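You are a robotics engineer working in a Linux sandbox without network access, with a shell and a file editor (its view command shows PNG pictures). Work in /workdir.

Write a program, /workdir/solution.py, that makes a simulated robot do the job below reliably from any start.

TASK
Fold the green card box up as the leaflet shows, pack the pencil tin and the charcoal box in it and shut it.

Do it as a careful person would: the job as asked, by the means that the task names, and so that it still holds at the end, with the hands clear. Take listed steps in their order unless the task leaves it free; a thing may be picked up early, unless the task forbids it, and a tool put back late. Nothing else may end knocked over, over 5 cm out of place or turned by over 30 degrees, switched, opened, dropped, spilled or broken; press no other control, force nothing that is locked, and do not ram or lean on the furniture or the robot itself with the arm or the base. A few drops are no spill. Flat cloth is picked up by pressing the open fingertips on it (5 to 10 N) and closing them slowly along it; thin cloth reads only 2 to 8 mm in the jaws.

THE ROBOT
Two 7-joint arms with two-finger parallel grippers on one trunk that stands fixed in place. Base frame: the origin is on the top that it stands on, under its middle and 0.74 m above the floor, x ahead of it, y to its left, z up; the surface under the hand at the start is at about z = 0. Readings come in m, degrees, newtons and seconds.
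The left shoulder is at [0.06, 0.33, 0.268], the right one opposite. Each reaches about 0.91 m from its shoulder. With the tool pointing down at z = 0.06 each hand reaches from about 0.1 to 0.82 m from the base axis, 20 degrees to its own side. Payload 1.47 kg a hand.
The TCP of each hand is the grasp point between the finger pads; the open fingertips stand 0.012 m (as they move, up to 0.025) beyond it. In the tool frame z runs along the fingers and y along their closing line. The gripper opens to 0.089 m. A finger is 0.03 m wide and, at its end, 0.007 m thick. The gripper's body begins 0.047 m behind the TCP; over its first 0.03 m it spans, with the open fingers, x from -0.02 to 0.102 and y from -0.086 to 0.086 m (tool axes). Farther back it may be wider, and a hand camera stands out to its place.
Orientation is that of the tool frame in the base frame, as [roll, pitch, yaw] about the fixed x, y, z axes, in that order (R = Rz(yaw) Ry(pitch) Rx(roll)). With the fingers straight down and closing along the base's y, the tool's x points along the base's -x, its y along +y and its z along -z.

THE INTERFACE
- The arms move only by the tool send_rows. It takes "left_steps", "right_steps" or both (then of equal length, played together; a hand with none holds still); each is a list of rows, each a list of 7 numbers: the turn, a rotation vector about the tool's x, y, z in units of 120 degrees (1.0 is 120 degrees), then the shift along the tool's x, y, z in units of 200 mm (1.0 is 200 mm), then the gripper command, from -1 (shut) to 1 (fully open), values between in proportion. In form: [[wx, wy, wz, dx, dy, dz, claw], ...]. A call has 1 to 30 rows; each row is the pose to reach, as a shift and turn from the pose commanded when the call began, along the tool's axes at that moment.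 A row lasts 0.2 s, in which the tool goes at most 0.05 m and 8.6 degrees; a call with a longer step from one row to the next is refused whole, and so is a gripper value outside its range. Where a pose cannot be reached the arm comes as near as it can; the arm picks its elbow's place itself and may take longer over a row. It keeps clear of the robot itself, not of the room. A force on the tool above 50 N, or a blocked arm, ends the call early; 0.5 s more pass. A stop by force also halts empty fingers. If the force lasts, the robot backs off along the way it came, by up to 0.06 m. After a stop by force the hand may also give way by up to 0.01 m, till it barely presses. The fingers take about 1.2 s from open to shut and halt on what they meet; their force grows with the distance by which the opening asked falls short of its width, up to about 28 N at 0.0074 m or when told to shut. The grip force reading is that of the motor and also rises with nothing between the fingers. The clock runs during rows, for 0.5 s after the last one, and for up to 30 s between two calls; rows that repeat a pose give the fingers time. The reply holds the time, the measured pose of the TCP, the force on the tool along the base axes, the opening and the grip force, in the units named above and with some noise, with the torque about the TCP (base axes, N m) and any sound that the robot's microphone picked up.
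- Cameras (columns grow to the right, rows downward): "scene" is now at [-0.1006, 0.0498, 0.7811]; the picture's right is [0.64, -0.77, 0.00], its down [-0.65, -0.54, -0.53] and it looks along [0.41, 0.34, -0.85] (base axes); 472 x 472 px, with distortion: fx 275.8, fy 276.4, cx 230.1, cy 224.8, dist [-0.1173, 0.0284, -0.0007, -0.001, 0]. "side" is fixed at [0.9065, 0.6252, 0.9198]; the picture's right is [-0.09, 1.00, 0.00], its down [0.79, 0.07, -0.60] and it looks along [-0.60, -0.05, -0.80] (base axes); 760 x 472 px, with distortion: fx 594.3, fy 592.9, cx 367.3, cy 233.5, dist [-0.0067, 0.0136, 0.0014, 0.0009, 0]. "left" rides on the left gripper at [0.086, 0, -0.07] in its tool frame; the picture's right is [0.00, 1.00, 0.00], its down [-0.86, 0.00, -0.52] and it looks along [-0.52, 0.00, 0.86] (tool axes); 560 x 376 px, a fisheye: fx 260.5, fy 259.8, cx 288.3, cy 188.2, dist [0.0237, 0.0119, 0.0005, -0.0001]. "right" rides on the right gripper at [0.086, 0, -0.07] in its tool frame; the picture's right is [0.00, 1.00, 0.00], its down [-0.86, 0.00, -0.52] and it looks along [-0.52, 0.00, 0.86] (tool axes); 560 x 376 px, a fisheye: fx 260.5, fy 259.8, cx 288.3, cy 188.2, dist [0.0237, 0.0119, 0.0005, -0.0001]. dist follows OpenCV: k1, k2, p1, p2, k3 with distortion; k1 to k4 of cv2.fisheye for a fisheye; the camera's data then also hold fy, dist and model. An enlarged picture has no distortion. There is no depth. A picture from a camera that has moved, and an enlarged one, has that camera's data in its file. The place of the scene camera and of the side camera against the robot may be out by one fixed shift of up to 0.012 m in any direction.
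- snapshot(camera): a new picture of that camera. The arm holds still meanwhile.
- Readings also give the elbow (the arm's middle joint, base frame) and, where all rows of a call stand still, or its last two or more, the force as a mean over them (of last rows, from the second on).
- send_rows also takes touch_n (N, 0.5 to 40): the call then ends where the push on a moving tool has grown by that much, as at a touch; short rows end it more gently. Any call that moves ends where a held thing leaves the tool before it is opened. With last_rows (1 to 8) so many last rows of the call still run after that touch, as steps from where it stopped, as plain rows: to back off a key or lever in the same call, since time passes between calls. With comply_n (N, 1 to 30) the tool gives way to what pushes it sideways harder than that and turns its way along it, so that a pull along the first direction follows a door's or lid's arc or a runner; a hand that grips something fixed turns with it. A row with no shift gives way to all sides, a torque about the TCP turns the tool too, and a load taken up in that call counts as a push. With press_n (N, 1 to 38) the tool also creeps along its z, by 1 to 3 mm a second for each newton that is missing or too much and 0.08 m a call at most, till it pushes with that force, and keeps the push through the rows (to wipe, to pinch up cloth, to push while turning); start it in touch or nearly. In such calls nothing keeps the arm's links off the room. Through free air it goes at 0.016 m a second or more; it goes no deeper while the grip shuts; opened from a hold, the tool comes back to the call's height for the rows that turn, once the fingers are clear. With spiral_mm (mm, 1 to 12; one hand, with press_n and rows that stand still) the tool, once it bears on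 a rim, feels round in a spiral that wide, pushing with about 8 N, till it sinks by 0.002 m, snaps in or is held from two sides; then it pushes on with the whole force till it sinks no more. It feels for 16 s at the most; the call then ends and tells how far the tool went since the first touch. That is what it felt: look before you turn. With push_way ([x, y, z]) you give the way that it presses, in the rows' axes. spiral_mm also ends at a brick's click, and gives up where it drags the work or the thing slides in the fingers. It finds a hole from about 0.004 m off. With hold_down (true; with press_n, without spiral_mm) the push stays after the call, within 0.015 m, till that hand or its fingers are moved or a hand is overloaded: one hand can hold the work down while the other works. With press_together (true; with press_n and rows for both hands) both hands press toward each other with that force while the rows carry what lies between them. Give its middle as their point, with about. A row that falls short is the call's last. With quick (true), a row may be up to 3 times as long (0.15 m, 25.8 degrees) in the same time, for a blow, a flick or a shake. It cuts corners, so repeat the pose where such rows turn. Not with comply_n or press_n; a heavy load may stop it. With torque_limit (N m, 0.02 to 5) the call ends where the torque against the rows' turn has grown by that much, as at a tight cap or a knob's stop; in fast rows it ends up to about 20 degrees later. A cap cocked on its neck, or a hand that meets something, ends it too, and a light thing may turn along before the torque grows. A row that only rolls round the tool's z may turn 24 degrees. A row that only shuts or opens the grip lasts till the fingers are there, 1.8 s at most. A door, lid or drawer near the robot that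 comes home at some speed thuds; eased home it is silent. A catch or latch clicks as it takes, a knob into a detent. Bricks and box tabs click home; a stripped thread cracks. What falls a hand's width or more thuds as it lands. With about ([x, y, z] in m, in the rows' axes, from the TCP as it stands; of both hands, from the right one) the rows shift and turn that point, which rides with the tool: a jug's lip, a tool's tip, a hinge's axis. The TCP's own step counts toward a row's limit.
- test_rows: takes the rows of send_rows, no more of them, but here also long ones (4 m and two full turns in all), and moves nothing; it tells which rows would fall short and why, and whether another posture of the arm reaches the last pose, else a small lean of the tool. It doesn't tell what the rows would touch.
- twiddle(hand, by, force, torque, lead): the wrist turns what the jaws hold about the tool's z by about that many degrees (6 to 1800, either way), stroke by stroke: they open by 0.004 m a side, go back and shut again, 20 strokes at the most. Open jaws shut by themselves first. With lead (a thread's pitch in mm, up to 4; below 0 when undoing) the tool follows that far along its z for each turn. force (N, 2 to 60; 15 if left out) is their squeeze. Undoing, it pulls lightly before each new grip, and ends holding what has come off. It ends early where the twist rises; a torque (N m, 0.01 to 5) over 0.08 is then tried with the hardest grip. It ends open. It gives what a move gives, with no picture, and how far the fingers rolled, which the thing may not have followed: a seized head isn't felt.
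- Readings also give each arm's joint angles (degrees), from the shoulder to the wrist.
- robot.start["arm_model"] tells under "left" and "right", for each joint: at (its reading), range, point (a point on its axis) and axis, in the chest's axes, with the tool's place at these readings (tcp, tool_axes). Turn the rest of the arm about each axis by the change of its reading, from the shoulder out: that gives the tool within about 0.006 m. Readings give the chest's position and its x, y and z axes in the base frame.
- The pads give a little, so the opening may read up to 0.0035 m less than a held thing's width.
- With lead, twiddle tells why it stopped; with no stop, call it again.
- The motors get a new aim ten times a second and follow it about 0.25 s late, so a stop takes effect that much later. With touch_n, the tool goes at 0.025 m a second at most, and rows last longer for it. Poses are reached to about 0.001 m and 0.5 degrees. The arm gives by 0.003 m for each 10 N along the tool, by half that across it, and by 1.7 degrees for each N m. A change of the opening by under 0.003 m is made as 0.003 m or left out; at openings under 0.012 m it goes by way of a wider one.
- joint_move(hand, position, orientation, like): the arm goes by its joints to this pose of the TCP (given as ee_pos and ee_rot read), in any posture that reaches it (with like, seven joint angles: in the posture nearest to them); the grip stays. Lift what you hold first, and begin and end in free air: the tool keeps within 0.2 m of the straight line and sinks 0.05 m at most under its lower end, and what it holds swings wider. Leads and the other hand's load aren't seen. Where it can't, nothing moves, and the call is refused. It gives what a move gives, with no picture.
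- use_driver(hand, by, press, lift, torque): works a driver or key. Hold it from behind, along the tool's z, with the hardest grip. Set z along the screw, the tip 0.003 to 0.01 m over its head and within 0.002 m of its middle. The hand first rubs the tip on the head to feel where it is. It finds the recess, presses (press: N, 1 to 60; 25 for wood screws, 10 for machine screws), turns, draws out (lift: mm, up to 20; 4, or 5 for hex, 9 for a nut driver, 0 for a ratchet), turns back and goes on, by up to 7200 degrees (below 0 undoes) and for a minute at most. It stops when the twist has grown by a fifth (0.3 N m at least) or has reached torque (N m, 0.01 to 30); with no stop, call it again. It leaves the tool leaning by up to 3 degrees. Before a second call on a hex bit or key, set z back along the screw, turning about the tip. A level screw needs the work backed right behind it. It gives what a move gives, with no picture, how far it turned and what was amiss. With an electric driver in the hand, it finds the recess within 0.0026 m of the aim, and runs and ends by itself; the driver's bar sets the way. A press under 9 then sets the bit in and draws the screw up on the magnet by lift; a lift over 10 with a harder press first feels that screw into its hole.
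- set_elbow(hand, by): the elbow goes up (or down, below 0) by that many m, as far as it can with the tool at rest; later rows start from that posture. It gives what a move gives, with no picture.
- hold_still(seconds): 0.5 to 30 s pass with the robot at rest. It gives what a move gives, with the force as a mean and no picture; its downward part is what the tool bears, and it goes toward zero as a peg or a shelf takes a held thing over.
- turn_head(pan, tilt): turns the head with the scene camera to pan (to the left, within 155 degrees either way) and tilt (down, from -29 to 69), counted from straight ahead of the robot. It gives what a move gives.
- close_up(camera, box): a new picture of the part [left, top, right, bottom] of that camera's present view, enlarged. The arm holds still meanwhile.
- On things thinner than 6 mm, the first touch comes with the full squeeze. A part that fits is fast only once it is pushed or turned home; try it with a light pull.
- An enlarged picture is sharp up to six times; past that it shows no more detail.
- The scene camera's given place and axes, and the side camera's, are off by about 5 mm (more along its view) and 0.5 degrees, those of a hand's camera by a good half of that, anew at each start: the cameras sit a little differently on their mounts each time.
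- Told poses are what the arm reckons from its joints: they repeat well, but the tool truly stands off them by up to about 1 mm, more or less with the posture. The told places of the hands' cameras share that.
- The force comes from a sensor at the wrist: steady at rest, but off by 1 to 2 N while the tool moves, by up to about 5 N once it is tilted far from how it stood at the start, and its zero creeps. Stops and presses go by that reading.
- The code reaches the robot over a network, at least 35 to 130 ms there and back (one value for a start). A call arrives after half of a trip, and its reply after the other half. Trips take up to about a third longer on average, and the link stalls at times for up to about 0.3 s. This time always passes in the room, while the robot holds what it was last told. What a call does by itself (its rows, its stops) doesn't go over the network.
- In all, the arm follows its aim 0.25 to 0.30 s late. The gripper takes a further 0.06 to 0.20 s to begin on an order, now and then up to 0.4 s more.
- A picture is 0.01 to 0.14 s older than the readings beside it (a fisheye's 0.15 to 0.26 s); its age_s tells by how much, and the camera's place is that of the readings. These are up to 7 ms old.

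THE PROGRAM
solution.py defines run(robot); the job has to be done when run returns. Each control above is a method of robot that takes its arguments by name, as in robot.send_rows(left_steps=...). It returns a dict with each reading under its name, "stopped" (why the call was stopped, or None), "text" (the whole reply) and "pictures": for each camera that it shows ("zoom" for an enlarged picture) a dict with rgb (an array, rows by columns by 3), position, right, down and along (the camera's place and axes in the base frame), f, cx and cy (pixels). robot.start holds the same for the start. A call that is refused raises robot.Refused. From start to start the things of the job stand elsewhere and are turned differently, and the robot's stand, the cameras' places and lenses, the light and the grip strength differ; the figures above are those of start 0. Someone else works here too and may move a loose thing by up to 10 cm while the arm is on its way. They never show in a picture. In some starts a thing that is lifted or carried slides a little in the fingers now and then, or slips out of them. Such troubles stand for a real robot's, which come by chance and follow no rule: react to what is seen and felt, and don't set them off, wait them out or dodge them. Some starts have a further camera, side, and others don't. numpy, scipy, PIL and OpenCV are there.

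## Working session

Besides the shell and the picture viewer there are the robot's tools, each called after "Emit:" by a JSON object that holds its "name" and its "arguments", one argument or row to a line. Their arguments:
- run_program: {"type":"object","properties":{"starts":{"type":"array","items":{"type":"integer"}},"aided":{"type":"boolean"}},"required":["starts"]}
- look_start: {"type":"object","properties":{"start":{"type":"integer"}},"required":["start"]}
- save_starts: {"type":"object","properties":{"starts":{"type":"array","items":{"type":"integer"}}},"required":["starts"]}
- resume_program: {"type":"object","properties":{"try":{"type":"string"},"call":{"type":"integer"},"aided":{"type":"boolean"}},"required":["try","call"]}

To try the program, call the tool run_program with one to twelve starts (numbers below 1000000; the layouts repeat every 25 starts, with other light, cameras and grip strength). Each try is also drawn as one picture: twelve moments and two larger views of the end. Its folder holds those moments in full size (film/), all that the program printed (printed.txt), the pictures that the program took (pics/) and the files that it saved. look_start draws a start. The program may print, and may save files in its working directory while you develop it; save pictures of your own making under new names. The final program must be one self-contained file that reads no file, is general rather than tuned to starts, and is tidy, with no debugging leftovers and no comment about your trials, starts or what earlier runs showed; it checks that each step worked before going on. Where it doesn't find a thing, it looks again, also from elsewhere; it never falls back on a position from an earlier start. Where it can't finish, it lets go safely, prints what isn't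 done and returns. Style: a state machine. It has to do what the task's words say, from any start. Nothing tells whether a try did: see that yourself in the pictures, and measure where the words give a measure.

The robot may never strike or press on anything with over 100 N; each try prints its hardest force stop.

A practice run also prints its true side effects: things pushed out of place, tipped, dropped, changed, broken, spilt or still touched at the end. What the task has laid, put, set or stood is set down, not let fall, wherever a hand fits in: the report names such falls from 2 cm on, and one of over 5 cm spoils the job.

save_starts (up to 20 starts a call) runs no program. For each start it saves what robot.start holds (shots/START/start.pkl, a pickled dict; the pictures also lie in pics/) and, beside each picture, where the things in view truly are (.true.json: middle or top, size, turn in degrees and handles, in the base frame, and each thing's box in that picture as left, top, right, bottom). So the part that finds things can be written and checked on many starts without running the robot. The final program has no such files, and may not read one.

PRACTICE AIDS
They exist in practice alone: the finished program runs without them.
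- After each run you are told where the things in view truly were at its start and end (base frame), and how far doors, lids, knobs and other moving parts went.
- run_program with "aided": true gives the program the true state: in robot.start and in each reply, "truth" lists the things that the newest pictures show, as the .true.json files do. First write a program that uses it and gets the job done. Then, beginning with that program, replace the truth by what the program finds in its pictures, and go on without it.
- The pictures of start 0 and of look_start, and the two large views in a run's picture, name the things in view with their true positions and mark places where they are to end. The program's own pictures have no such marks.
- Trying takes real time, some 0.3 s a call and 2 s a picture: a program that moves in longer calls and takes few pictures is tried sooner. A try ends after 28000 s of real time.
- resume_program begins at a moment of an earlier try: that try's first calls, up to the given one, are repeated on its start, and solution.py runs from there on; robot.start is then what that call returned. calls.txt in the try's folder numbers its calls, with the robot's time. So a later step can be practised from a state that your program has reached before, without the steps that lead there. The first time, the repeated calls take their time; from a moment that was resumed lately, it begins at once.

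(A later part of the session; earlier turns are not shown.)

```bash
cd /workdir; cat src/10_geometry.py src/20_room.py
```

```text
"""Folds the green card box, packs the pencil tin and the charcoal box in it and shuts it.

In each step one hand (STEADY) holds the card while the other (WORKING) folds it; which is which depends on their reach.
The box's frame has its origin under the middle of the box's floor, y toward the lid, z up.
Lengths are in metres, angles in degrees, forces in newtons. Poses are 4 x 4 matrices.
"""
import itertools
import re

import cv2
import numpy as np
from scipy.ndimage import map_coordinates
from scipy.sparse import coo_matrix
from scipy.sparse.csgraph import dijkstra
from scipy.spatial import cKDTree
from scipy.spatial.transform import Rotation


class Failed(Exception):
    """A step did not work."""


class Cramped(Failed):
    """An arm had less room than was reckoned with."""


class Changed(Failed):
    """Things don't lie as they did when the step was planned."""


# ---------------------------------------------------------------------------------- geometry

def sin(angle):
    return np.sin(np.radians(angle))


def cos(angle):
    return np.cos(np.radians(angle))


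def wrap(angle):
    return (angle + 180) % 360 - 180


def heading(v):
    return np.degrees(np.arctan2(v[..., 1], v[..., 0]))


def norm(v):
    return np.sqrt(dot(v, v))


def unit(v):
    return v / (norm(v)[..., None] + 1e-12)


def dot(a, b):
    return np.einsum("...i,...i->...", a, b)


def spin(vector):
    """The rotation (or rotations) by a rotation vector."""
    return Rotation.from_rotvec(vector, degrees=True).as_matrix()


def rx(angle):
    return spin([angle, 0, 0])


def ry(angle):
    return spin(np.multiply.outer(angle, [0, 1.0, 0]))


def rz(angle):
    return spin(np.multiply.outer(angle, [0, 0, 1.0]))


def pose(R=np.eye(3), p=(0, 0, 0)):
    M = np.zeros(np.broadcast_shapes(np.shape(R)[:-2], np.shape(p)[:-1]) + (4, 4))
    M[..., :3, :3], M[..., :3, 3], M[..., 3, 3] = R, p, 1
    return M


def shift(x=0.0, y=0.0, z=0.0):
    return pose(p=(x, y, z))


def flat(place):
    """The pose of a place (x, y, yaw) on the table."""
    place = np.asarray(place, float)
    return pose(rz(place[..., 2]), place * [1, 1, 0])


def place_of(M):
    return np.array([M[0, 3], M[1, 3], heading(M[:3, 0])])


def about(R, point):
    return pose(R, point - R @ np.asarray(point, float))


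def apply(M, points):
    """Points (n x 3) carried by a pose, or by each of a stack of poses."""
    return np.asarray(points, float) @ np.swapaxes(M[..., :3, :3], -1, -2) + M[..., None, :3, 3]


def coordinates(M, points):
    """The x, y and z of points (in any shape) carried by a pose."""
    return np.tensordot(M[:3, :3], points, (1, -1)) + M[:3, 3].reshape([3] + [1] * (np.ndim(points) - 1))


def turn_between(A, B):
    return Rotation.from_matrix(A[:3, :3].T @ B[:3, :3]).as_rotvec(degrees=True)


def gap(A, B):
    return norm(A[:3, 3] - B[:3, 3]), norm(turn_between(A, B))


def between(A, B, s):
    return pose(A[:3, :3] @ spin(turn_between(A, B) * s), A[:3, 3] + (B[:3, 3] - A[:3, 3]) * s)


def rim(corners, spacing):
    """Points along a closed polygon, and the direction of its edge at each."""
    points, ways = [], []
    for a, b in zip(corners, np.roll(corners, -1, 0)):
        n = max(1, round(norm(b - a) / spacing))
        points += [a + (b - a) * (i + 0.5) / n for i in range(n)]
        ways += [unit(b - a)] * n
    return np.array(points), np.array(ways)


def rectangle(length, width, z=0.0):
    return np.array([[sx * length / 2, sy * width / 2, z] for sx, sy in ((1, 1), (-1, 1), (-1, -1), (1, -1))])


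# ---------------------------------------------------------------------------------- the things

CARD = 0.003
WALL_TOP = 0.0527
FRONT_WALL_Y = -0.0782
ITEMS = {"pencil tin": (0.128, 0.044, 0.017), "charcoal box": (0.115, 0.038, 0.018)}
PACKED_Y = {"pencil tin": -0.023, "charcoal box": 0.04}
LEAFLET = np.array([[0.21, -0.0965, 0.005], [0.21, 0.055, 0.267], [-0.21, 0.055, 0.267], [-0.21, -0.0965, 0.005]])


def card_panels():
    """name: (parent, frame of its crease with x toward the free edge, outline), all as the blank lies flat."""
    def mirrored(half):
        return half + [(-x, y) for x, y in reversed(half)]

    table = {
        "floor": (None, (0, 0, 0), mirrored([(86.5, -81.5), (86.5, 81.5)])),
        "front wall": ("floor", (0, -81.5, -90), mirrored([(88, -130.7), (88, -81.5)])),
        "wall top": ("front wall", (0, -130.7, -90), mirrored([(83.6, -137.3), (83.6, -130.7)])),
        "inner wall": ("wall top", (0, -137.3, -90),
                       mirrored([(31, -184), (31, -187), (64, -187), (64, -184), (80.7, -184), (83.6, -137.3)])),
        "back wall": ("floor", (0, 81.5, 90), mirrored([(86.5, 81.5), (86.5, 130.9)])),
        "lid": ("back wall", (0, 130.9, 90), mirrored([(83, 130.9), (83, 283.7)])),
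        "flap": ("lid", (0, 283.7, 90), mirrored([(77.7, 283.7), (65.5, 324)])),
    }
    for side, s in (("right", 1), ("left", -1)):
        for name, parent, (x, y, way), outline in (
                ("side", "floor", (86.5, 20, 0), [(86.5, -78.5), (136, -78.5), (136, 78.5), (86.5, 78.5)]),
                ("front ear", f"{side} side", (112, -78.2, -90),
                 [(90.5, -78.2), (90.5, -137), (123.5, -137), (134, -118), (134, -78.2)]),
                ("back ear", f"{side} side", (112, 78.2, 90),
                 [(134, 78.2), (134, 117.5), (123.5, 135), (90.5, 135), (90.5, 78.2)]),
                ("wing", "lid", (82, 235, 0),
                 [(82, 136), (96, 143), (111, 159), (123.3, 181), (123.3, 262), (82, 277.5)])):
            table[f"{side} {name}"] = (parent, (s * x, y, 90 + s * (way - 90)), [(s * u, v) for u, v in outline[::s]])
    return {name: (parent, flat((x / 1000, y / 1000, way)), np.array([(u, v, 0) for u, v in outline]) / 1000)
            for name, (parent, (x, y, way), outline) in table.items()}


PANELS = card_panels()


def panel_poses(angles):
    """Where each panel is in the box's frame when the creases stand at these angles."""
    hinges = np.array([crease for _, crease, _ in PANELS.values()]) @ shift(z=CARD / 2)
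    turns = hinges @ pose(ry([-angles.get(name, 0) for name in PANELS])) @ np.linalg.inv(hinges)
    poses = {None: np.eye(4)}
    for (name, (parent, _, _)), turn in zip(PANELS.items(), turns):
        poses[name] = poses[parent] @ turn
    return np.array([poses[name] for name in PANELS])


def card_points(angles, spacing=0.02, names=PANELS, inset=0.0):
    """Points on the edges of these panels and across them."""
    out = []
    for M, (name, (_, _, outline)) in zip(panel_poses(angles), PANELS.items()):
        edge, middle = np.vstack([outline, rim(outline, spacing)[0]]), outline.mean(0)
        if name in names:
            out.append(apply(M, np.vstack([edge + inset * unit(middle - edge), (edge + middle) / 2, middle])))
    return np.vstack(out)


# ---------------------------------------------------------------------------------- the hand

def down(camera):
    """Fingers straight down, the hand's camera toward this heading."""
    return rz(camera) @ rx(180)


def leaning(way, tilt, camera=0):
    """Fingers tilted to point toward the heading way; camera 0 is on top, 180 underneath."""
    return rz(way) @ ry(-tilt) @ down(camera)


def tip(R, point, width=0.0, finger=0, x=0.0):
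    """The hand's pose with its fingertips' middle (or the pad's end of finger +1 or -1) at the point."""
    return pose(R, np.asarray(point, float) - R @ tip_offset(width, finger, x))


def tip_offset(width, finger=0, x=0.0):
    return np.array([x, finger * width / 2, np.sqrt(0.055 ** 2 - (width / 2 - 0.0089) ** 2) - 0.0297])


# ---------------------------------------------------------------------------------- arms and room

SHOULDER = {"left": np.array([0.06, 0.33, 0.268]), "right": np.array([0.06, -0.33, 0.268])}
HANDS = ("left", "right")
OTHER = {"left": "right", "right": "left"}
UP = np.array([0.0, 0.0, 1.0])
MAST = [((0, 0, 0.1), (-0.13, 0, 0.75), 0.03), ((-0.06, 0, 0.09), (0.05, 0, 0.11), 0.04), ((0, 0, 0), (0, 0, 0.05), 0.055)]
COLUMN = {hand: (SHOULDER[hand] * [1, 1, 0], SHOULDER[hand], 0.068) for hand in HANDS}
PLUGS = [(foot + [0, 0, 0.025], foot + [-0.085, 0, 0.025], 0.025) for foot, _, _ in COLUMN.values()]
TRAVEL_Z = 0.33

# The right arm: each joint's offset (across, along) from the one before, and balls (link, x, y, z, radius)
# that cover its links. The left arm is its mirror image.
JOINT_OFFSETS = ((0, 0), (0, 0), (0, 0), (0.0525, 0.293), (-0.0775, 0.3425), (0, 0), (-0.076, 0.2467))
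JOINT_LIMITS = np.array([[-160, -110, -100, 0, -80, -60, -160], [160, 112, 100, 190, 80, 150, 160]])
MIRROR = {"right": np.ones(7), "left": np.array([-1, 1, -1, 1, -1, 1, -1])}
LINK_BALLS = np.array([
    (0, 0, 0, 0, 70), (0, 0, 76, 0, 61), (1, 0, 64, 100, 68), (1, 0, 0, 100, 55), (1, 7, 15, 182, 65), (2, 34, 14, 288, 72),
    (3, 0, -45, 0, 52), (3, -5, -100, 5, 54), (3, -60, -90, 65, 50), (3, -75, -40, 90, 50), (3, -82, 6, 121, 56),
    (4, 10, 6, -158, 42), (4, 0, -25, -80, 38), (4, 6, -45, 9, 36), (4, 9, 23, 3, 34), (5, -48, 8, 8, 37),
    (5, -76, 0, -4, 41), (5, -76, 0, 49, 42)]) / [1, 1000, 1000, 1000, 1000]
UPPER_BALLS, LOWER_BALLS, ARM_BALLS = 4, 12, len(LINK_BALLS)


def hand_balls(width):
    """Balls (x, y, z, radius) in the tool's frame that cover the hand."""
    balls = [(0.086, 0, -0.08, 0.025), (0.055, 0, -0.11, 0.016), (-0.04, 0, -0.1, 0.026)]
    for s in (1, -1):
        balls += [(0, s * 0.015, -0.135, 0.04), (0, s * 0.022, -0.08, 0.034), (0, s * (0.035 + 0.4 * width), -0.052, 0.018),
                  (0, s * (width / 2 + 0.002), -0.02, 0.015), (0, s * width / 2, 0.008, 0.015)]
    return np.array(balls)


def links(hand, joints):
    """For each link, its x, y and z axes and a point on its joint's axis (the TCP for the last)."""
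    (x, y, z), point, frames = np.eye(3), SHOULDER[hand], np.zeros(joints.shape + (4, 3))
    angles = (joints + [0, 0, 0, 0, 0, 0, 180])[..., None]
    for k, (across, along) in enumerate(JOINT_OFFSETS):
        c, s, point = cos(angles[..., k, :]), sin(angles[..., k, :]), point + across * x + along * z
        x, y, z = (c * x - s * z, y, c * z + s * x) if k % 2 else (c * x + s * y, c * y - s * x, z)
        for row, vector in enumerate((x, y, z, point)):
            frames[..., k, row, :] = vector
    return frames


def elbow_up(hand, poses):
    """The joint angles with the whole arm in one upright plane; exact unless the fingers lean out of it."""
    upper, fore, x, z = np.hypot(*JOINT_OFFSETS[3]), np.hypot(*JOINT_OFFSETS[4]), poses[..., :3, 0], poses[..., :3, 2]
    root = poses[..., :3, 3] - JOINT_OFFSETS[6][1] * z - SHOULDER[hand]
    outward = unit(root * [1, 1, 0])
    lean = np.degrees(np.arctan2(dot(z, outward), -z[..., 2]))
    far, high = dot(root, outward) + JOINT_OFFSETS[6][0] * cos(lean), root[..., 2] + JOINT_OFFSETS[6][0] * sin(lean)
    span = np.clip(np.hypot(far, high), 0.06, 0.648)
    pitch = np.degrees(np.arctan2(far, high) - np.arccos((span ** 2 + upper ** 2 - fore ** 2) / (2 * span * upper))) - 10.16
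    bend = np.degrees(np.arccos((span ** 2 - upper ** 2 - fore ** 2) / (2 * fore * upper))) + 22.91
    offset = unit(np.cross(z, np.cross(UP, outward)))
    roll = np.degrees(np.arctan2(dot(np.cross(offset, x), z), dot(offset, x)))
    return np.stack([heading(outward), pitch, 0 * pitch, bend, 0 * pitch, 180 - lean - pitch - bend, roll], -1)


def solve(hand, poses, seed=None):
    """The joint angles for these poses that take the least turning from the seed."""
    seed = elbow_up(hand, poses) if seed is None else seed
    joints, goals = np.array(seed).reshape(-1, 7), np.swapaxes(poses, -1, -2).reshape(-1, 4, 4)[..., :3]
    rows = np.nonzero(joints[:, 3] > 30)[0]
    for _ in range(7):
        frames = links(hand, joints[rows])
        error = np.hstack([goals[rows, 3] - frames[:, 6, 3], 0.125 * np.cross(frames[:, 6, :3], goals[rows, :3]).sum(1)])
        rows, frames, error = (part[norm(error) > 0.001] for part in (rows, frames, error))
        if not len(rows):
            break
        axes = frames[:, range(7), [2, 1, 2, 1, 2, 1, 2]]
        J = np.concatenate([np.cross(axes, frames[:, 6:, 3] - frames[:, :, 3]), 0.25 * axes], -1)
        step = np.degrees(J @ np.linalg.solve(np.swapaxes(J, 1, 2) @ J + 2e-4 * np.eye(6), error[..., None]))[..., 0]
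        joints[rows] += step * np.minimum(1, 25 / norm(step))[:, None]
    return joints.reshape(seed.shape)


def posture(hand, poses, width, joints=None):
    """Centres and radii of the balls of the arm and its hand, and the room left to its limits (below 0: out of reach)."""
    joints = solve(hand, poses) if joints is None else joints
    frames, tool = links(hand, joints), hand_balls(width)
    local = np.c_[LINK_BALLS[:, 1:4] * [1, MIRROR[hand][0], 1], np.ones(ARM_BALLS)]
    centres = (local[:, None] @ frames[..., LINK_BALLS[:, 0].astype(int), :, :])[..., 0, :]
    span, miss = norm(frames[..., 4, 3, :] - SHOULDER[hand]), norm(frames[..., 6, 3, :] - poses[..., :3, 3])
    slack = np.minimum.reduce([0.641 - span, span - 0.135, 0.1 - 20 * miss,
                               0.002 * np.minimum(joints - JOINT_LIMITS[0], JOINT_LIMITS[1] - joints).min(-1)])
    return np.concatenate([centres, apply(poses, tool[:, :3])], -2), np.r_[LINK_BALLS[:, 4], tool[:, 3]], slack


def some(balls, start, stop=None):
    return balls[0][..., start:stop, :], balls[1][start:stop]


def to_capsule(points, a, b, radius):
    a, way = np.array(a, float), np.subtract(b, a)
    s = np.clip((points - a) @ way / (way @ way), 0, 1)
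    return norm(points - a - s[..., None] * way) - radius


def apart(balls, others):
    """The least distance between two sets of balls."""
    (a, ra), (b, rb) = balls[:2], others[:2]
    squares = dot(a, a)[..., :, None] + dot(b, b)[..., None, :] - 2 * a @ np.swapaxes(b, -1, -2)
    return (np.sqrt(abs(squares)) - ra[:, None] - rb).min((-1, -2))


class Room:
    """What is known to be table (a pose on its near edge with y across it, its extent and depth), and the leaflet."""

    def __init__(self, table, depth, leaflet):
        self.table, self.depth, self.leaflet = np.linalg.inv(table), depth, leaflet
        self.ends, self.caution = (np.inf, -np.inf), 0.0
        self.covers(np.vstack([apply(leaflet, rectangle(0.42, 0.193)), *(SHOULDER[hand] + rectangle(0.12, 0.12) for hand in HANDS)]))

    def covers(self, points):
        """Takes note that the table reaches under these points."""
        x, y, _ = coordinates(self.table, points)
        self.ends, self.depth = (min(self.ends[0], x.min()), max(self.ends[1], x.max())), max(self.depth, y.max())

    def on_table(self, points):
        """How far inside the table's edges the points lie."""
        x, y, _ = coordinates(self.table, points)
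        return np.minimum(np.minimum(x - self.ends[0], self.ends[1] - x), np.minimum(y, self.depth - y))

    def to_leaflet(self, points):
        x, y, z = coordinates(np.linalg.inv(self.leaflet), points)
        profile = np.maximum(np.maximum(-0.87 * (y + 0.099) + 0.493 * z, 0.988 * (y - 0.0965) + 0.154 * z), z - 0.267)
        beside = abs(x) - 0.21
        return np.where((profile > 0) & (beside > 0), np.hypot(profile, beside), np.maximum(profile, beside))

    def to_furniture(self, points, beside=0.2):
        """The distance to the leaflet, or to where a wall may stand behind or beside the table."""
        x, y, _ = coordinates(self.table, points)
        walls = np.minimum(np.minimum(x - self.ends[0], self.ends[1] - x) + beside, self.depth - y)
        return np.minimum(walls, self.to_leaflet(points))

    @staticmethod
    def to_robot(points, hands=HANDS):
        """The distance to the mast and to these arms' columns."""
        return np.minimum.reduce([to_capsule(points, *part) for part in MAST + PLUGS + [COLUMN[hand] for hand in hands]])

    def gaps(self, hand, poses, width, joints=None):
        """The arm's balls at these poses, and the room left to its limits, to the robot itself and to the furniture."""
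        *balls, slack = posture(hand, poses, width, joints)
        (tool, radii), (elbow, thick) = some(balls, LOWER_BALLS), some(balls, UPPER_BALLS, LOWER_BALLS)
        robot = np.minimum.reduce([(self.to_robot(tool) - radii).min(-1), (self.to_robot(elbow, []) - thick).min(-1),
                                   apart((tool, radii), some(balls, 0, UPPER_BALLS)) + 0.005])
        furniture = np.minimum((self.to_furniture(tool) - radii).min(-1), (self.to_furniture(elbow, 0.35) - thick).min(-1))
        return *balls, np.stack([slack - self.caution, robot - self.caution, furniture], -1)

    def fit(self, hand, poses, width):
        """The arm's balls at these poses, and the least room that it has."""
        centres, radii, gaps = self.gaps(hand, poses, width)
        return centres, radii, gaps.min(-1)
```

```bash
cd /workdir; cat src/30_plan.py
```

```text
# ---------------------------------------------------------------------------------- where to work

STEADY, WORKING = 0, 1
HOLD_TILT = 47
ENOUGH, AMPLE = 0.012, 0.024
MOVE_COST = 0.15
SIGN = {"right": 1, "left": -1}
TRAY = {"front wall": 89.5, "wall top": 84, "inner wall": 95,
        **{f"{side} {part}": 89.5 for side in SIGN for part in ("side", "front ear")}}
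OPEN = {"back wall": 44, "lid": 12}
SHUT = {"back wall": 88, "lid": 94, "flap": 86}


class Need:
    """Fingertip points (x, y, z and maybe a tilt about x, in the box's frame) that a hand must reach,
    turned in one of these ways."""

    def __init__(self, role, width, turns, *points, offset=np.eye(4)):
        self.role, self.width, self.turns, self.points = role, width, turns, np.array([p[:3] for p in points])
        self.poses = np.array([[tip(rx(sum(p[3:])) @ R, p[:3], width) @ offset for p in points] for R in turns])


class Stage:
    """The room that a piece of work takes: the creases that it sets, points that must lie on the table,
    and the hands' needs, that of a steady hand first."""

    def __init__(self, result, firm, *needs):
        self.result, self.needs = result, needs
        self.firm = np.vstack([rectangle(0.16, 0.16), np.reshape(firm, (-1, 3))])


def upright(*cameras):
    return [down(camera) for camera in cameras]


def holding(y, way, leans, lead=0.0):
    """The lower edge of the shut fingertips on the card at y. The hand leans about a point that lies lead behind them."""
    y, z = y - lead * sin(HOLD_TILT) * sin(way), lead * cos(HOLD_TILT)
    return Need(STEADY, 0, [leaning(way + lean, HOLD_TILT) for lean in leans], (0, y, z), (0, y, z + 0.08), offset=shift(x=0.015, z=lead))


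def lid_finger(tilt):
    return [leaning(way, tilt, camera) for way in (-90, -100, -80, -110, -70) for camera in (90, -90)]


def work_stages():
    """name: the ways in which that step can be done."""
    straight, wide = (0, 8, -8, 16, -16), (0, 15, -15, 30, -30, 45, -45)
    between_ears = holding(0.064, -90, straight, 0.03)
    stages = {
        "front wall": [Stage(TRAY, [(0, -0.205, 0)], between_ears,
                             Need(WORKING, 0.045, upright(0, 180), (0, -0.176, 0), (0, -0.07, 0.005),
                                  (0, -0.158, 0.068, 38), (0, -0.06, 0.043, 38)))],
        "flap": [Stage({"flap": 58}, [(0, 0.34, 0)], holding(0.19, 90, wide + (60, -60, 75, -75, 90, -90)),
                       Need(WORKING, 0.03, upright(0, 180), (0, 0.321, 0, -5), (0, 0.25, 0.03, -16), (0, 0.28, 0.09, -16)))],
        "back wall": [Stage(OPEN, [],
                            Need(STEADY, 0.035, upright(0, 180), (0, FRONT_WALL_Y, 0.03), (0, FRONT_WALL_Y, 0.03, 12)),
                            Need(WORKING, 0, lid_finger(50), (0, 0.35, 0.015), (0, 0.165, 0.135), (0, 0.085, 0.04)))],
        "lid": [Stage(SHUT, [], Need(STEADY, 0, [leaning(90, 25, 180)], (0, -0.13, 0.04), (0, -0.08, 0.055, -15)),
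                      Need(WORKING, 0, lid_finger(45), (0, 0.22, 0.08), (0, 0.08, 0.125), (0, 0.015, 0.06)))],
    }
    for name, y in PACKED_Y.items():
        stages[name] = [Stage({}, [], Need(WORKING, 0.06, upright(0, 180), (0, y, 0.008), (0, y, 0.09)))]
    for side, s in SIGN.items():
        leans = np.array([0, 10, -10, 20, 30, 40, 50, 60]) * s
        stages[f"{side} side"] = [
            Stage({f"{side} side": 87}, [(s * 0.155, end * 0.02, 0)], holding(end * 0.058, end * -90, end * leans),
                  Need(WORKING, 0.06, upright(end * -90), (s * 0.118, end * 0.02, 0), (s * 0.02, end * -0.035, 0.02)))
            for end in (1, -1)]
        stages[f"{side} wing"] = [
            Stage({f"{side} wing": 92}, [(s * 0.14, y, 0), (0, 0.28, 0)], holding(y + end * 0.027, end * -90, end * leans[:n]),
                  Need(WORKING, 0.04, upright(end * -90), (s * 0.116, y, 0), (s * 0.03, y - end * 0.05, 0.015)))
            for end, y, n in ((1, 0.235, 8), (-1, 0.205, 4))]
        for ear, end, holds in (("back", 1, [holding(0.262, -90, wide), holding(-0.058, 90, straight)]),
                                ("front", -1, [between_ears])):
            sweep = Need(WORKING, 0, upright(0, 180, -90),
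                         (s * 0.115, end * 0.12, 0.01), (s * 0.05, end * 0.055, 0.01), (s * 0.125, end * 0.05, 0.035))
            stages[f"{side} {ear} ear"] = [Stage({f"{side} {ear} ear": 92}, hold.points[0] * [1, 1.1, 0], hold, sweep) for hold in holds]
    return stages


STAGES = work_stages()


def wall_grips(angles):
    """The poses (in the box's frame) at which a hand can take the box by a wall that stands."""
    grips = []
    if angles["inner wall"] > 80:
        grips += [tip(R, (x, FRONT_WALL_Y, 0.03)) for x in (0, 0.03, -0.03) for R in upright(0, 180)]
    for side, s in SIGN.items():
        if angles[f"{side} side"] > 75 and angles["back wall"] < 20:
            grips += [tip(R, (s * 0.0865, y, 0.03)) for y in (0, 0.04, -0.04) for R in upright(-90, 90)]
    return np.array(grips)


def in_parts(function, places, size=2000):
    return np.concatenate([function(places[i:i + size]) for i in range(0, max(len(places), 1), size)])


def card_room(room, card, firm, places):
    """The room that the card has toward the furniture and the table's edge, and what stands up toward the robot."""
    B = flat(places)
    return np.minimum.reduce([room.to_furniture(apply(B, card)).min(-1) - 0.003, room.on_table(apply(B, firm)).min(-1) + 0.005,
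                              room.to_robot(apply(B, card[card[:, 2] > 0.015])).min(-1, initial=1) + 0.005])


def rate(room, stage, card, hands, places):
    """For each place, the room (up to AMPLE) that a stage has there, then the best turn for each of its needs."""
    B, rating = flat(places), np.zeros((len(places), 1 + len(stage.needs)))
    score = rating[:, 0]
    score[:] = np.minimum(card_room(room, card, stage.firm, places), AMPLE)
    steady = np.zeros((len(places), len(hand_balls(0)) + ARM_BALLS, 3))
    for k, need in enumerate(stage.needs):
        best = np.full(len(places), -1.0)
        in_reach = norm(apply(B, need.points) - SHOULDER[hands[need.role]] * [1, 1, 0]).max(-1) < (0.75 if need.turns[0][2, 2] < -0.99 else 0.88)
        for j, poses in enumerate(need.poses):
            rows = np.nonzero((score > 0) & (best < score) & in_reach)[0]
            centres, radii, free = room.fit(hands[need.role], B[rows, None] @ poses, need.width)
            free = np.minimum(free.min(-1), score[rows])
            if k:
                mine, other = (centres[free > 0], radii), (steady[rows[free > 0], None], radii)
                free[free > 0] = np.minimum.reduce([free[free > 0], apart(some(mine, 0, ARM_BALLS), other).min(-1),
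                                                    apart(some(mine, ARM_BALLS), some(other, 0, ARM_BALLS)).min(-1)])
            better = free > best[rows]
            best[rows[better]], rating[rows[better], 1 + k] = free[better], j
            if need.role == STEADY:
                steady[rows[better]] = centres[better, 0]
        score[:] = best
    return rating


def grip_room(room, grips, places):
    """The room that the best grip of either hand has at each place."""
    B, best = flat(places), np.full(len(places), -1.0)
    for hand, grip in itertools.product(HANDS, grips):
        rows = np.nonzero((best < AMPLE) & (norm(places[:, :2] - SHOULDER[hand][:2]) < 0.82))[0]
        best[rows] = np.maximum(best[rows], room.fit(hand, B[rows] @ grip, 0.035)[2])
    return best


def near_item(name, places, points, radii=0.0):
    """How near these points or balls come to a loose thing at each of its places."""
    def nearest(part):
        outside = abs(apply(np.linalg.inv(flat(part)), points)) - np.array(ITEMS[name]) * [0.5, 0.5, 1]
        return (norm(np.maximum(outside, 0)) - radii).min(-1)

    return in_parts(nearest, places, 200)


def near_items(card, items, places):
    """How near the card, at each of its places, comes to the loose things (name: place)."""
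    nearest = np.ones(len(places))
    for name, place in items.items():
        x, y, _ = coordinates(np.linalg.inv(flat(place)), apply(flat(places), card))
        nearest = np.minimum(nearest, np.maximum(abs(x) - ITEMS[name][0] / 2, abs(y) - ITEMS[name][1] / 2).min(-1))
    return nearest


class Map:
    """The places that the box can be slid to from where it is, each with the cost of the way there."""

    def __init__(self, room, angles, items, start, reach, turn):
        grips, card = wall_grips(angles), card_points(angles, 0.05)
        step = np.array([0.02, 0.02, 7.5]) if len(grips) else np.array([0.01, 0.01, 7.5])
        half = np.round([reach, reach, turn if len(grips) else 0] / step).astype(int)
        cells = np.argwhere(np.ones(2 * half + 1))
        places = start + (cells - half) * step
        inside = (room.on_table(places * [1, 1, 0]) > 0.03) & (room.to_leaflet(places * [1, 1, 0]) > 0.07)
        cells, places = cells[inside], places[inside]
        free = in_parts(lambda part: card_room(room, card, rectangle(0.15, 0.15), part), places)
        origin = np.argmin(norm((places - start) / step))
        least = min(0, free[origin] - 0.002)
        if len(grips):
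            free[free > least] = np.minimum(free[free > least], in_parts(lambda part: grip_room(room, grips, part), places[free > least]))
        keep = (free > least) | (np.arange(len(free)) == origin)
        cells, self.places, free, origin = cells[keep], places[keep], free[keep], keep[:origin].sum()
        blocked = in_parts(lambda part: near_items(card, items, part), self.places) < 0.02
        toll = 1 + 3 * np.clip(1 - free / AMPLE, 0, 3) + 2 * blocked
        a, b = cKDTree(cells).query_pairs(1.8, output_type="ndarray").T
        lengths = norm((self.places[a] - self.places[b]) * [1, 1, 0.002]) * (toll[a] + toll[b]) / 2
        graph = coo_matrix((lengths, (a, b)), (len(cells), len(cells)))
        self.cost, self.previous = dijkstra(graph, directed=False, indices=origin, return_predecessors=True)
        self.cost += MOVE_COST * blocked
        self.step = step * (half > 0)

    def route(self, node):
        nodes = [node]
        while self.previous[nodes[-1]] >= 0:
            nodes.append(self.previous[nodes[-1]])
        return self.places[nodes[::-1]]


class Station:
    """A step's stage at the best of some places, with its hands (steady, working) and how each is turned."""

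    def __init__(self, room, angles, name, stage, hands, places):
        self.name, self.stage, self.hands = name, stage, hands
        self.card = np.vstack([card_points(angles, 0.05), card_points({**angles, **stage.result}, 0.05)])
        rating = in_parts(lambda part: rate(room, stage, self.card, hands, part), places)
        self.rooms, best = rating[:, 0], np.argmax(rating[:, 0])
        self.place, self.room, self.route = places[best], rating[best, 0], places[best, None]
        self.turns = [need.turns[int(j)] for need, j in zip(stage.needs, rating[best, 1:])]
        self.poses = [need.poses[int(j)] for need, j in zip(stage.needs, rating[best, 1:])]

    def room_for(self, name, places):
        """How far a loose thing at these places is from the box on its route, and from the hands at their work."""
        card = apply(flat(np.vstack([self.route[:-1:3], self.place])), self.card).reshape(-1, 3)
        nearest = near_item(name, places, card)
        for need, poses in zip(self.stage.needs, self.poses):
            balls = hand_balls(need.width)
            centres = apply(flat(self.place) @ poses, balls[:, :3]).reshape(-1, 3)
            nearest = np.minimum(nearest, near_item(name, places, centres, np.tile(balls[:, 3], len(poses))))
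        return nearest


def stations(room, angles, names, places):
    return [Station(room, angles, name, stage, (OTHER[hand], hand), places)
            for name in names for stage in STAGES[name] for hand in HANDS]


def cramped(room):
    """What too little room is worth, as a way to slide the box."""
    return np.where(room > 0, 10 * (AMPLE - room) + 80 * np.maximum(ENOUGH - room, 0), np.inf)


def find_station(room, angles, items, place, names, later):
    """A station for one of these steps that has room, takes little moving of the box and suits the later steps too."""
    here = stations(room, angles, names, place[None])
    best = max(here, key=lambda station: station.room)
    if best.room >= ENOUGH:
        return best
    for reach, turn in ((0.16, 45), (0.3, 75), (1.1, 195)):
        area = Map(room, angles, items, place, reach, turn)
        found = stations(room, angles, names, area.places)
        costs = np.array([area.cost + cramped(station.rooms) for station in found])
        if costs.min() < 2 * reach + 0.1:
            break
    if MOVE_COST + costs.min() >= cramped(best.room):
        if best.room <= 0:
            raise Failed(f"found no place with room for the {names[0]}")
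        return best
    cost = costs.min(0)
    nodes = np.nonzero(cost < cost.min() + 3 * MOVE_COST)[0]
    for name in (names[1:] and names) + later[:3]:
        if len(nodes):
            nodes = nodes[np.max([other.rooms for other in stations(room, angles, [name], area.places[nodes])], 0) > ENOUGH + 0.004]
            cost[nodes] -= MOVE_COST
    node = np.argmin(cost)
    best, route = found[np.argmin(costs[:, node])], area.route(node)
    around = np.array(list(itertools.product((0, -0.3, 0.3), repeat=3))) * area.step
    best = Station(room, angles, best.name, best.stage, best.hands, route[-1] + around)
    best.route = np.vstack([route, best.place])
    return best
```

```bash
cd /workdir; cat src/40_arms.py src/50_shot.py
```

```text
# ---------------------------------------------------------------------------------- moving the arms

# The room that a travelling arm keeps: to its limits, the robot, the furniture, the table, what is on it, the other arm.
MARGINS = np.array([0.008, 0.014, 0.02, 0.012, 0.014, 0.028])
LOAD, LOAD_RADIUS = np.array([(x, 0, 0.005) for x in (-0.045, 0, 0.045)]), 0.028


def polar(hand, M):
    """A pose as azimuth, radius and height about the shoulder, the fingers' lean (two numbers) and their roll."""
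    offset = M[:3, 3] - SHOULDER[hand]
    R = rz(-heading(offset)) @ M[:3, :3]
    lean = unit(np.cross(-UP, R[:, 2])) * np.degrees(np.arccos(np.clip(-R[2, 2], -1, 1)))
    return np.array([heading(offset), norm(offset[:2]), M[2, 3], lean[0], lean[1], heading(spin(lean).T @ R[:, 0])])


def from_polar(hand, q):
    azimuth, radius, height, _, _, roll = q.T
    position = np.stack([radius * cos(azimuth), radius * sin(azimuth), height], -1) + SHOULDER[hand] * [1, 1, 0]
    return pose(rz(azimuth) @ spin(q[:, 3:] * [1, 1, 0]) @ down(roll), position)


def rows_between(a, b):
    """About how many rows it takes from one polar pose to another."""
    azimuth, radius, height, lean_x, lean_y, roll = (b - a).T
    length = np.sqrt((np.radians(azimuth) * (a + b).T[1] / 2) ** 2 + radius ** 2 + height ** 2)
    return np.maximum(length / 0.038, np.sqrt(lean_x ** 2 + lean_y ** 2 + (azimuth + roll) ** 2) / 7.6) + 0.1 * length / 0.038


class Arms:
    """Both arms: their last readings and orders, straight moves, and ways round what stands in the room."""

    def __init__(self, robot):
        self.robot, self.reading, self.heard = robot, robot.start, ""
        self.aim = {hand: self.pose(hand) for hand in HANDS}
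        self.opening = {hand: self.width(hand) for hand in HANDS}
        self.room, self.clutter = None, None
        self.busy, self.loaded = None, None
        self.random = np.random.default_rng(0)

    def call(self, control, **arguments):
        try:
            reply = getattr(self.robot, control)(**arguments)
        except self.robot.Refused as refusal:
            raise Failed(f"{control} was refused: {refusal}") from refusal
        self.reading = {**self.reading, **reply}
        self.heard += str(reply.get("heard", ""))
        return reply

    def pose(self, hand):
        turn = Rotation.from_euler("xyz", self.reading[f"{hand}_ee_rot"], degrees=True)
        return pose(turn.as_matrix(), self.reading[f"{hand}_ee_pos"])

    def width(self, hand):
        return self.reading[f"{hand}_gripper_width"]

    def force(self, hand):
        return np.array(self.reading[f"{hand}_ft_force"])

    def joints(self, hand):
        return np.array(self.reading[f"{hand}_joint angles"]) * MIRROR[hand]

    def balls(self, hand):
        return posture(hand, self.pose(hand), self.width(hand), self.joints(hand))[:2]

    def wait(self, seconds):
        self.call("hold_still", seconds=float(seconds))

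    def row(self, hand, goal, width):
        aim = self.aim[hand]
        step = aim[:3, :3].T @ (goal[:3, 3] - aim[:3, 3])
        return np.r_[turn_between(aim, goal) / 120, step / 0.2, np.clip(width / 0.0445 - 1, -1, 1)]

    def move(self, hand, *waypoints, step=0.04, turn=8.0, pause=0, **options):
        """Goes straight through poses or (pose, opening) pairs. Tells whether touch_n ended the move."""
        track, start, opening = [], self.aim[hand], self.opening[hand]
        for waypoint in waypoints:
            goal, width = waypoint if isinstance(waypoint, tuple) else (waypoint, opening)
            distance, angle = gap(start, goal)
            n = int(np.ceil(max(distance / step, angle / turn, abs(width - opening) / 0.015, 1) - 1e-6))
            track += [(between(start, goal, i / n), opening + (width - opening) * i / n) for i in range(1, n + 1)]
            start, opening = goal, width
        track += [(start, opening)] * pause
        for _ in range(len(track) + 5):
            rows = list(itertools.takewhile(lambda r: abs(r).max() <= 1, (self.row(hand, *entry) for entry in track[:30])))
            reply = self.call("send_rows", **{f"{hand}_steps": np.array(rows).tolist()}, **options)
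            stopped, done = reply["stopped"], len(rows)
            if stopped and (number := re.search(r"row (\d+)", stopped)):
                done = min(int(number.group(1)), done)
            self.aim[hand], self.opening[hand] = track[done - 1]
            if any("out of reach" in key for key in reply) and gap(self.aim[hand], self.pose(hand))[0] > 0.006:
                self.aim[hand] = self.pose(hand)
                raise Cramped(f"the {hand} arm falls short")
            if stopped or "press_n" in options:
                self.aim[hand] = self.pose(hand)
            if stopped and "touch_n" in options and "as much as" in stopped:
                return True
            if stopped and ("left the tool" not in stopped or hand == self.loaded):
                raise Failed(f"the {hand} arm was stopped: {stopped}")
            track = track[done - 1 if stopped else done:]
            if not track:
                return False
        raise Failed(f"the {hand} arm keeps being stopped")

    def arrive(self, hand, tolerance=0.0012):
        """Makes sure, in free air, that the hand is where it was sent."""
        goal = self.aim[hand]
        for attempt in range(4):
            distance, angle = gap(self.pose(hand), goal)
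            if distance < tolerance * max(1, attempt) and angle < 0.7 * max(1, attempt):
                return
            if attempt == 0:
                self.wait(0.5)
                continue
            self.aim[hand] = self.pose(hand)
            if attempt == 3 or distance > 0.05:
                raise Cramped(f"the {hand} hand doesn't get to where it was sent")
            self.move(hand, goal, step=0.01, pause=2)

    def straighten(self, hand):
        """Brings the elbow back up to the posture that the plans reckon with; the hand stays."""
        planned = posture(hand, self.aim[hand], self.width(hand))[0]
        for _ in range(6):
            drift = norm(self.balls(hand)[0] - planned).max()
            if drift < 0.03:
                return
            self.call("set_elbow", hand=hand, by=0.2)
            if norm(self.balls(hand)[0] - planned).max() > drift - 0.01:
                return

    def grip(self, hand, width):
        self.move(hand, (self.aim[hand], width), pause=2)
        return self.width(hand)

    def lift(self, hand, height, step=0.02):
        """Straight up, to a TCP at least that high."""
        self.move(hand, shift(z=max(0, height - self.aim[hand][2, 3])) @ self.aim[hand], step=step)
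        self.aim[hand] = self.pose(hand)

    def clearance(self, hand, poses, width, clutter, others, joints=None):
        """For each pose, the room left in each of the respects that MARGINS lists; others is a set of balls or None."""
        centres, radii, gaps = self.room.gaps(hand, poses, width, joints)
        tool = some((centres, radii), LOWER_BALLS)
        if hand == self.loaded:
            load = apply(poses, LOAD)
            tool = np.hstack([tool[0], load]), np.r_[tool[1], [LOAD_RADIUS] * len(LOAD)]
            gaps[:, 1:] = np.minimum(gaps[:, 1:], np.stack([self.room.to_robot(load), self.room.to_furniture(load)], -1).min(1) - LOAD_RADIUS)
        return np.c_[gaps, (tool[0][..., 2] - tool[1]).min(-1), apart(tool, (clutter, 0.005 + 0.12 * np.maximum(clutter[:, 2] - 0.06, 0))),
                     apart((centres, radii), others) if others else np.ones(len(poses))]

    def way(self, hand, goal, width, others):
        """The quickest of many ways to the goal that keeps clear, as a list of poses, or None."""
        ends, random = np.array([polar(hand, self.aim[hand]), polar(hand, goal)]), self.random
        vias = ends + random.random((1200, 2, 1)) ** 3 * (ends[::-1] - ends) * 0.6
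        scale = np.linspace(0, 1, len(vias))[:, None] ** 0.7
        vias += random.normal(size=vias.shape) * scale[..., None] * [12, 0, 0, 5, 5, 20]
        vias[..., 1] += scale * (random.uniform(0.22, 0.55, vias.shape[:2]) - vias[..., 1]) * (random.random(vias.shape[:2]) < 0.6)
        vias[..., 2] = np.minimum(vias[..., 2] + scale * random.uniform(0, 0.4, vias.shape[:2]), max(TRAVEL_Z, ends[:, 2].max()))
        erect, in_plane, rolled = random.random((3, len(vias))) < scale[:, 0] ** 0.5 / 2
        vias[erect, :, 3:5] *= 0.3
        vias[in_plane, :, 3], vias[in_plane, :, 4] = 0, ends[:, 4]
        vias[rolled, :, 5] = ends[np.argmax(abs(ends[:, 4])), 5]
        effort = rows_between(ends[0], vias[:, 0]) + rows_between(vias[:, 0], vias[:, 1]) + rows_between(vias[:, 1], ends[1])
        clutter, wanted = self.clutter(), solve(hand, goal)
        at_ends = self.clearance(hand, np.array([self.aim[hand], goal]), width, clutter, others, np.array([self.joints(hand), wanted]))

        def keeps_clear(poses, joints=None, grace=0.0):
            away = norm(poses[:, None, :3, 3] - [self.aim[hand][:3, 3], goal[:3, 3]])
            needed = np.minimum(MARGINS, (at_ends - 0.003 + 0.12 * away[..., None]).min(1))
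            return (self.clearance(hand, poses, width, clutter, others, joints) >= needed - grace).all(-1)

        fair = keeps_clear(from_polar(hand, vias.reshape(-1, 6)), grace=0.01).reshape(-1, 2).all(1)
        for i in np.nonzero(fair)[0][np.argsort((effort + (hand == self.loaded) * 30 * vias[..., 2].sum(1))[fair])]:
            corners = [ends[0], *vias[i], ends[1]]
            steps = [np.linspace(a, b, 2 * int(rows_between(a, b) + 1) + 1) for a, b in zip(corners, corners[1:])]
            poses = from_polar(hand, np.vstack(steps))
            if not keeps_clear(poses[::4], grace=0.03).all():
                continue
            joints = np.array(list(itertools.accumulate(poses, lambda seed, M: solve(hand, M, seed), initial=self.joints(hand)))[1:])
            if abs(joints[-1] - wanted)[3:].max() < 35 and keeps_clear(poses, joints).all():
                return list(from_polar(hand, np.vstack([leg[::2] for leg in steps])))
        return None

    def follow(self, hand, path, width):
        self.move(hand, (path[0], width), *path[1:], step=0.025 if hand == self.loaded else 0.045, turn=8.4)
        self.straighten(hand)
        self.arrive(hand)

    def give_way(self, hand, balls):
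        """Takes the arm to the nearest resting pose that is well clear of these balls and of the other arm."""
        now, width, other = polar(hand, self.aim[hand]), self.opening[hand], self.balls(OTHER[hand])
        rests = np.array(list(itertools.product(range(-135, 136, 15), (0.27, 0.34, 0.42, 0.5, 0.6), (0.2, TRAVEL_Z), [0], [0],
                                                {np.clip(now[5], -140, 140), now[5] / 2})))
        poses = from_polar(hand, rests)
        good = np.nonzero((self.clearance(hand, poses, width, self.clutter(), other) > MARGINS + 0.005).all(-1))[0]
        away = in_parts(lambda part: apart(posture(hand, part, width), balls), poses[good], 50)
        effort = rows_between(now, rests[good]) + 200 * np.maximum(0.07 - away, 0)
        for i in good[away > MARGINS[-1]][np.argsort(effort[away > MARGINS[-1]])][:8]:
            if path := self.way(hand, poses[i], width, other):
                return self.follow(hand, path, width)
        raise Failed(f"the {hand} arm finds nowhere to rest")

    def make_room(self, hand, poses, width):
        """An idle other arm gives way to the hand at these poses."""
        other, (centres, radii, _) = OTHER[hand], posture(hand, np.array(poses), width)
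        if other != self.busy and apart((centres, radii), self.balls(other)).min() < MARGINS[-1]:
            self.give_way(other, (centres.reshape(-1, 3), np.tile(radii, len(centres))))

    def travel(self, hand, goal, width, then=()):
        """Takes the hand to the goal. An idle other arm gives way, also to the poses that then follow."""
        other, wide = OTHER[hand], max(width, self.width(hand))
        for attempt in range(3):
            self.aim[hand] = self.pose(hand)
            try:
                self.make_room(hand, [goal, *then], wide)
                path = self.way(hand, goal, wide, self.balls(other))
                if not path and other != self.busy and (path := self.way(hand, goal, wide, None)):
                    self.make_room(hand, [*path, *then], wide)
                if path:
                    return self.follow(hand, path, width)
            except Cramped:
                pass
        raise Cramped(f"the {hand} arm finds no clear way")
# ---------------------------------------------------------------------------------- pictures

HAND_CAMERA = pose(np.array([[0, 1, 0], [-0.856, 0, -0.517], [-0.517, 0, 0.856]]).T, (0.086, 0, -0.07))

WOOD = np.array([1.19, 1, 0.72])
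# How much a colour looks like each thing's: above 0 it does. red and blue are ratios to green.
LOOKS = {
    "card": lambda red, blue, green: np.minimum(0.88 + 9 / green - red, 0.85 - blue) / 0.09,
    "pencil tin": lambda red, blue, green: np.minimum(blue + 0.3 * red - 1.29, np.minimum(red - 0.5, 1.4 - red)) / 0.12,
    "charcoal box": lambda red, blue, green: np.minimum((red - 1.08 - 48 / (green + 16)) / 0.12, (0.72 - blue) / 0.08),
    "leaflet": lambda red, blue, green: np.minimum(np.minimum(blue - 0.5 * red - 0.24, red - 0.85) / 0.05, (green - 70) / 30),
    "table": lambda red, blue, green: (1.43 - red) / 0.14,
    "anything": lambda red, blue, green: green,
}


def fixed_balls():
    """Balls that cover the mast, the arms' columns and their base plates."""
    parts = MAST + PLUGS + list(COLUMN.values())
    balls = np.array([(*centre, radius) for a, b, radius in parts for centre in np.linspace(a, b, int(norm(np.subtract(b, a)) / radius) + 2)])
    return balls[balls[:, 2] < 0.55, :3], balls[balls[:, 2] < 0.55, 3]


def joined(*sets):
    return np.vstack([balls[0] for balls in sets]), np.concatenate([balls[1] for balls in sets])


def hidden(eye, points, balls):
    """Whether a ball stands between the eye and each point. Balls at the eye itself don't count."""
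    centres, radii = balls[0] - eye, balls[1]
    far = norm(centres) > np.maximum(radii + 0.005, 0.055)
    rays = points - eye
    along = np.clip(unit(rays) @ centres[far].T, 0, norm(rays)[..., None])
    return (dot(centres, centres)[far] - 2 * along * (unit(rays) @ centres[far].T) + along ** 2 < radii[far] ** 2).any(-1)


def balanced(rgb):
    """The picture without its colour cast, as told by the well-lit wood of the table."""
    ratios = (rgb / rgb[..., 1:2])[(rgb[..., 1] > 110) & (rgb[..., 0] < 250)]
    wood = ratios[(abs(ratios - WOOD) < (0.16, 1, 0.12)).all(-1) & (ratios[:, 0] - ratios[:, 2] > 0.3)]
    return rgb * np.float32(WOOD / np.median(wood, 0)) if len(wood) > 2000 else rgb


class Shot:
    """A picture, its camera's pose, and the balls of the robot that may hide things in it."""

    def __init__(self, picture, balls, hand=None):
        self.picture, self.balls, self.hand = picture, balls, hand
        axes = Rotation.from_matrix(np.array([picture["right"], picture["down"], picture["along"]]).T).as_matrix()
        self.told = self.camera = pose(axes, picture["position"])
        self.colours = np.moveaxis(balanced(cv2.GaussianBlur(picture["rgb"].astype(np.float32), (0, 0), 0.7) + 6), -1, 0)
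        self.charts = {}

    def sample(self, pixels):
        """Red, green and blue at the pixels."""
        return np.array([map_coordinates(plane, np.moveaxis(pixels, -1, 0)[::-1], order=1, mode="nearest") for plane in self.colours])

    def chart(self, thing):
        """From -1 to 1, how much each pixel looks like the thing; 0 where it is too dark or shows the robot."""
        if thing not in self.charts:
            red, green, blue = self.colours
            chart = np.clip(LOOKS[thing](red / green, blue / green, green), -1, 1) * np.clip(self.colours.max(0) / 15 - 1, 0, 1)
            if thing in ITEMS and self.hand:
                chart = cv2.morphologyEx(chart, cv2.MORPH_CLOSE, np.ones((13, 13)))
            rays, turns = self.balls[0] - self.camera[:3, 3], np.arange(0, 360, 20)[:, None]
            for ray, radius in zip(rays, self.balls[1]):
                if norm(ray) > max(radius + 0.005, 0.055) and dot(unit(ray), self.camera[:3, 2]) > 0.3:
                    across = unit(np.cross(ray, UP + 0.01))
                    ring = ray + (cos(turns) * across + sin(turns) * np.cross(unit(ray), across)) * radius / np.sqrt(1 - radius ** 2 / dot(ray, ray))
                    cv2.fillConvexPoly(chart, cv2.convexHull(self.project(ring + self.camera[:3, 3])[0].astype(np.int32)), 0)
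            self.charts[thing] = chart
        return self.charts[thing]

    def evidence(self, thing, points):
        """The same for points in the room; 0 where they are out of the picture."""
        pixels, seen = self.project(points)
        column, row = np.moveaxis(np.round(pixels * seen[..., None]).astype(int), -1, 0)
        return self.chart(thing)[row, column] * seen

    def project(self, points, camera=None):
        """Columns and rows of the points, and whether they are in the picture."""
        picture, k = self.picture, self.picture.get("dist")
        x, y, z = coordinates(np.linalg.inv(self.camera if camera is None else camera), points)
        off_axis = np.arctan2(np.hypot(x, y), z)
        if picture.get("model") == "fisheye":
            scale = off_axis * np.polyval([*k[::-1], 1], off_axis ** 2) / (np.hypot(x, y) + 1e-12)
            u, v, inside = x * scale, y * scale, off_axis < 1.1
        else:
            u, v, inside = x / np.maximum(z, 0.01), y / np.maximum(z, 0.01), off_axis < 0.93
            if k is not None:
                r2 = np.minimum(u * u + v * v, 2)
                scale = np.polyval([k[4], k[1], k[0], 1], r2)
                u, v = (u * scale + 2 * k[2] * u * v + k[3] * (r2 + 2 * u * u), v * scale + k[2] * (r2 + 2 * v * v) + 2 * k[3] * u * v)
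        pixels = np.stack([picture["f"] * u + picture["cx"], picture.get("fy", picture["f"]) * v + picture["cy"]], -1)
        return pixels, inside & ((pixels > 2) & (pixels < np.array(picture["rgb"].shape[1::-1]) - 3)).all(-1)


def grid(place, reach, step):
    """Places round this one; reach and step are each a length and an angle."""
    counts = np.round(np.divide(reach, step)).astype(int)[[0, 0, 1]]
    return place + (np.argwhere(np.ones(2 * counts + 1)) - counts) * np.array(step)[[0, 0, 1]]


def likeness(shot, thing, shape, places):
    """Up to 1, how well a thing at each place suits the picture; shape is (points on it, points beside it)."""
    on, beside = (shot.evidence(thing, apply(flat(places), points)) for points in shape)
    return on.mean(-1) - np.maximum(beside, 0).sum(-1) / max(1, beside.shape[-1])


def locate(shots, thing, shape, places, step, count=1):
    """The places, refined from the best of these, at which a thing suits the pictures best; each with its score."""
    def scores(part):
        return sum(likeness(shot, thing, shape, part) for shot in shots)

    found, rough = [], in_parts(scores, places, 300)
    for _ in range(count):
        best = places[np.argmax(rough)]
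        rough[(norm((places - best) * [1, 1, 0]) < 3 * step[0]) & (abs(wrap(places[:, 2] - best[2])) < 3 * step[1])] = -np.inf
        for scale in (0.5, 0.25, 0.12):
            around = grid(best, np.multiply(step, 2 * scale), np.multiply(step, scale))
            fine = scores(around)
            best = around[fine >= fine.max() - 1e-6].mean(0)
        found.append((best, fine.max()))
    return sorted(found, key=lambda entry: -entry[1])
```

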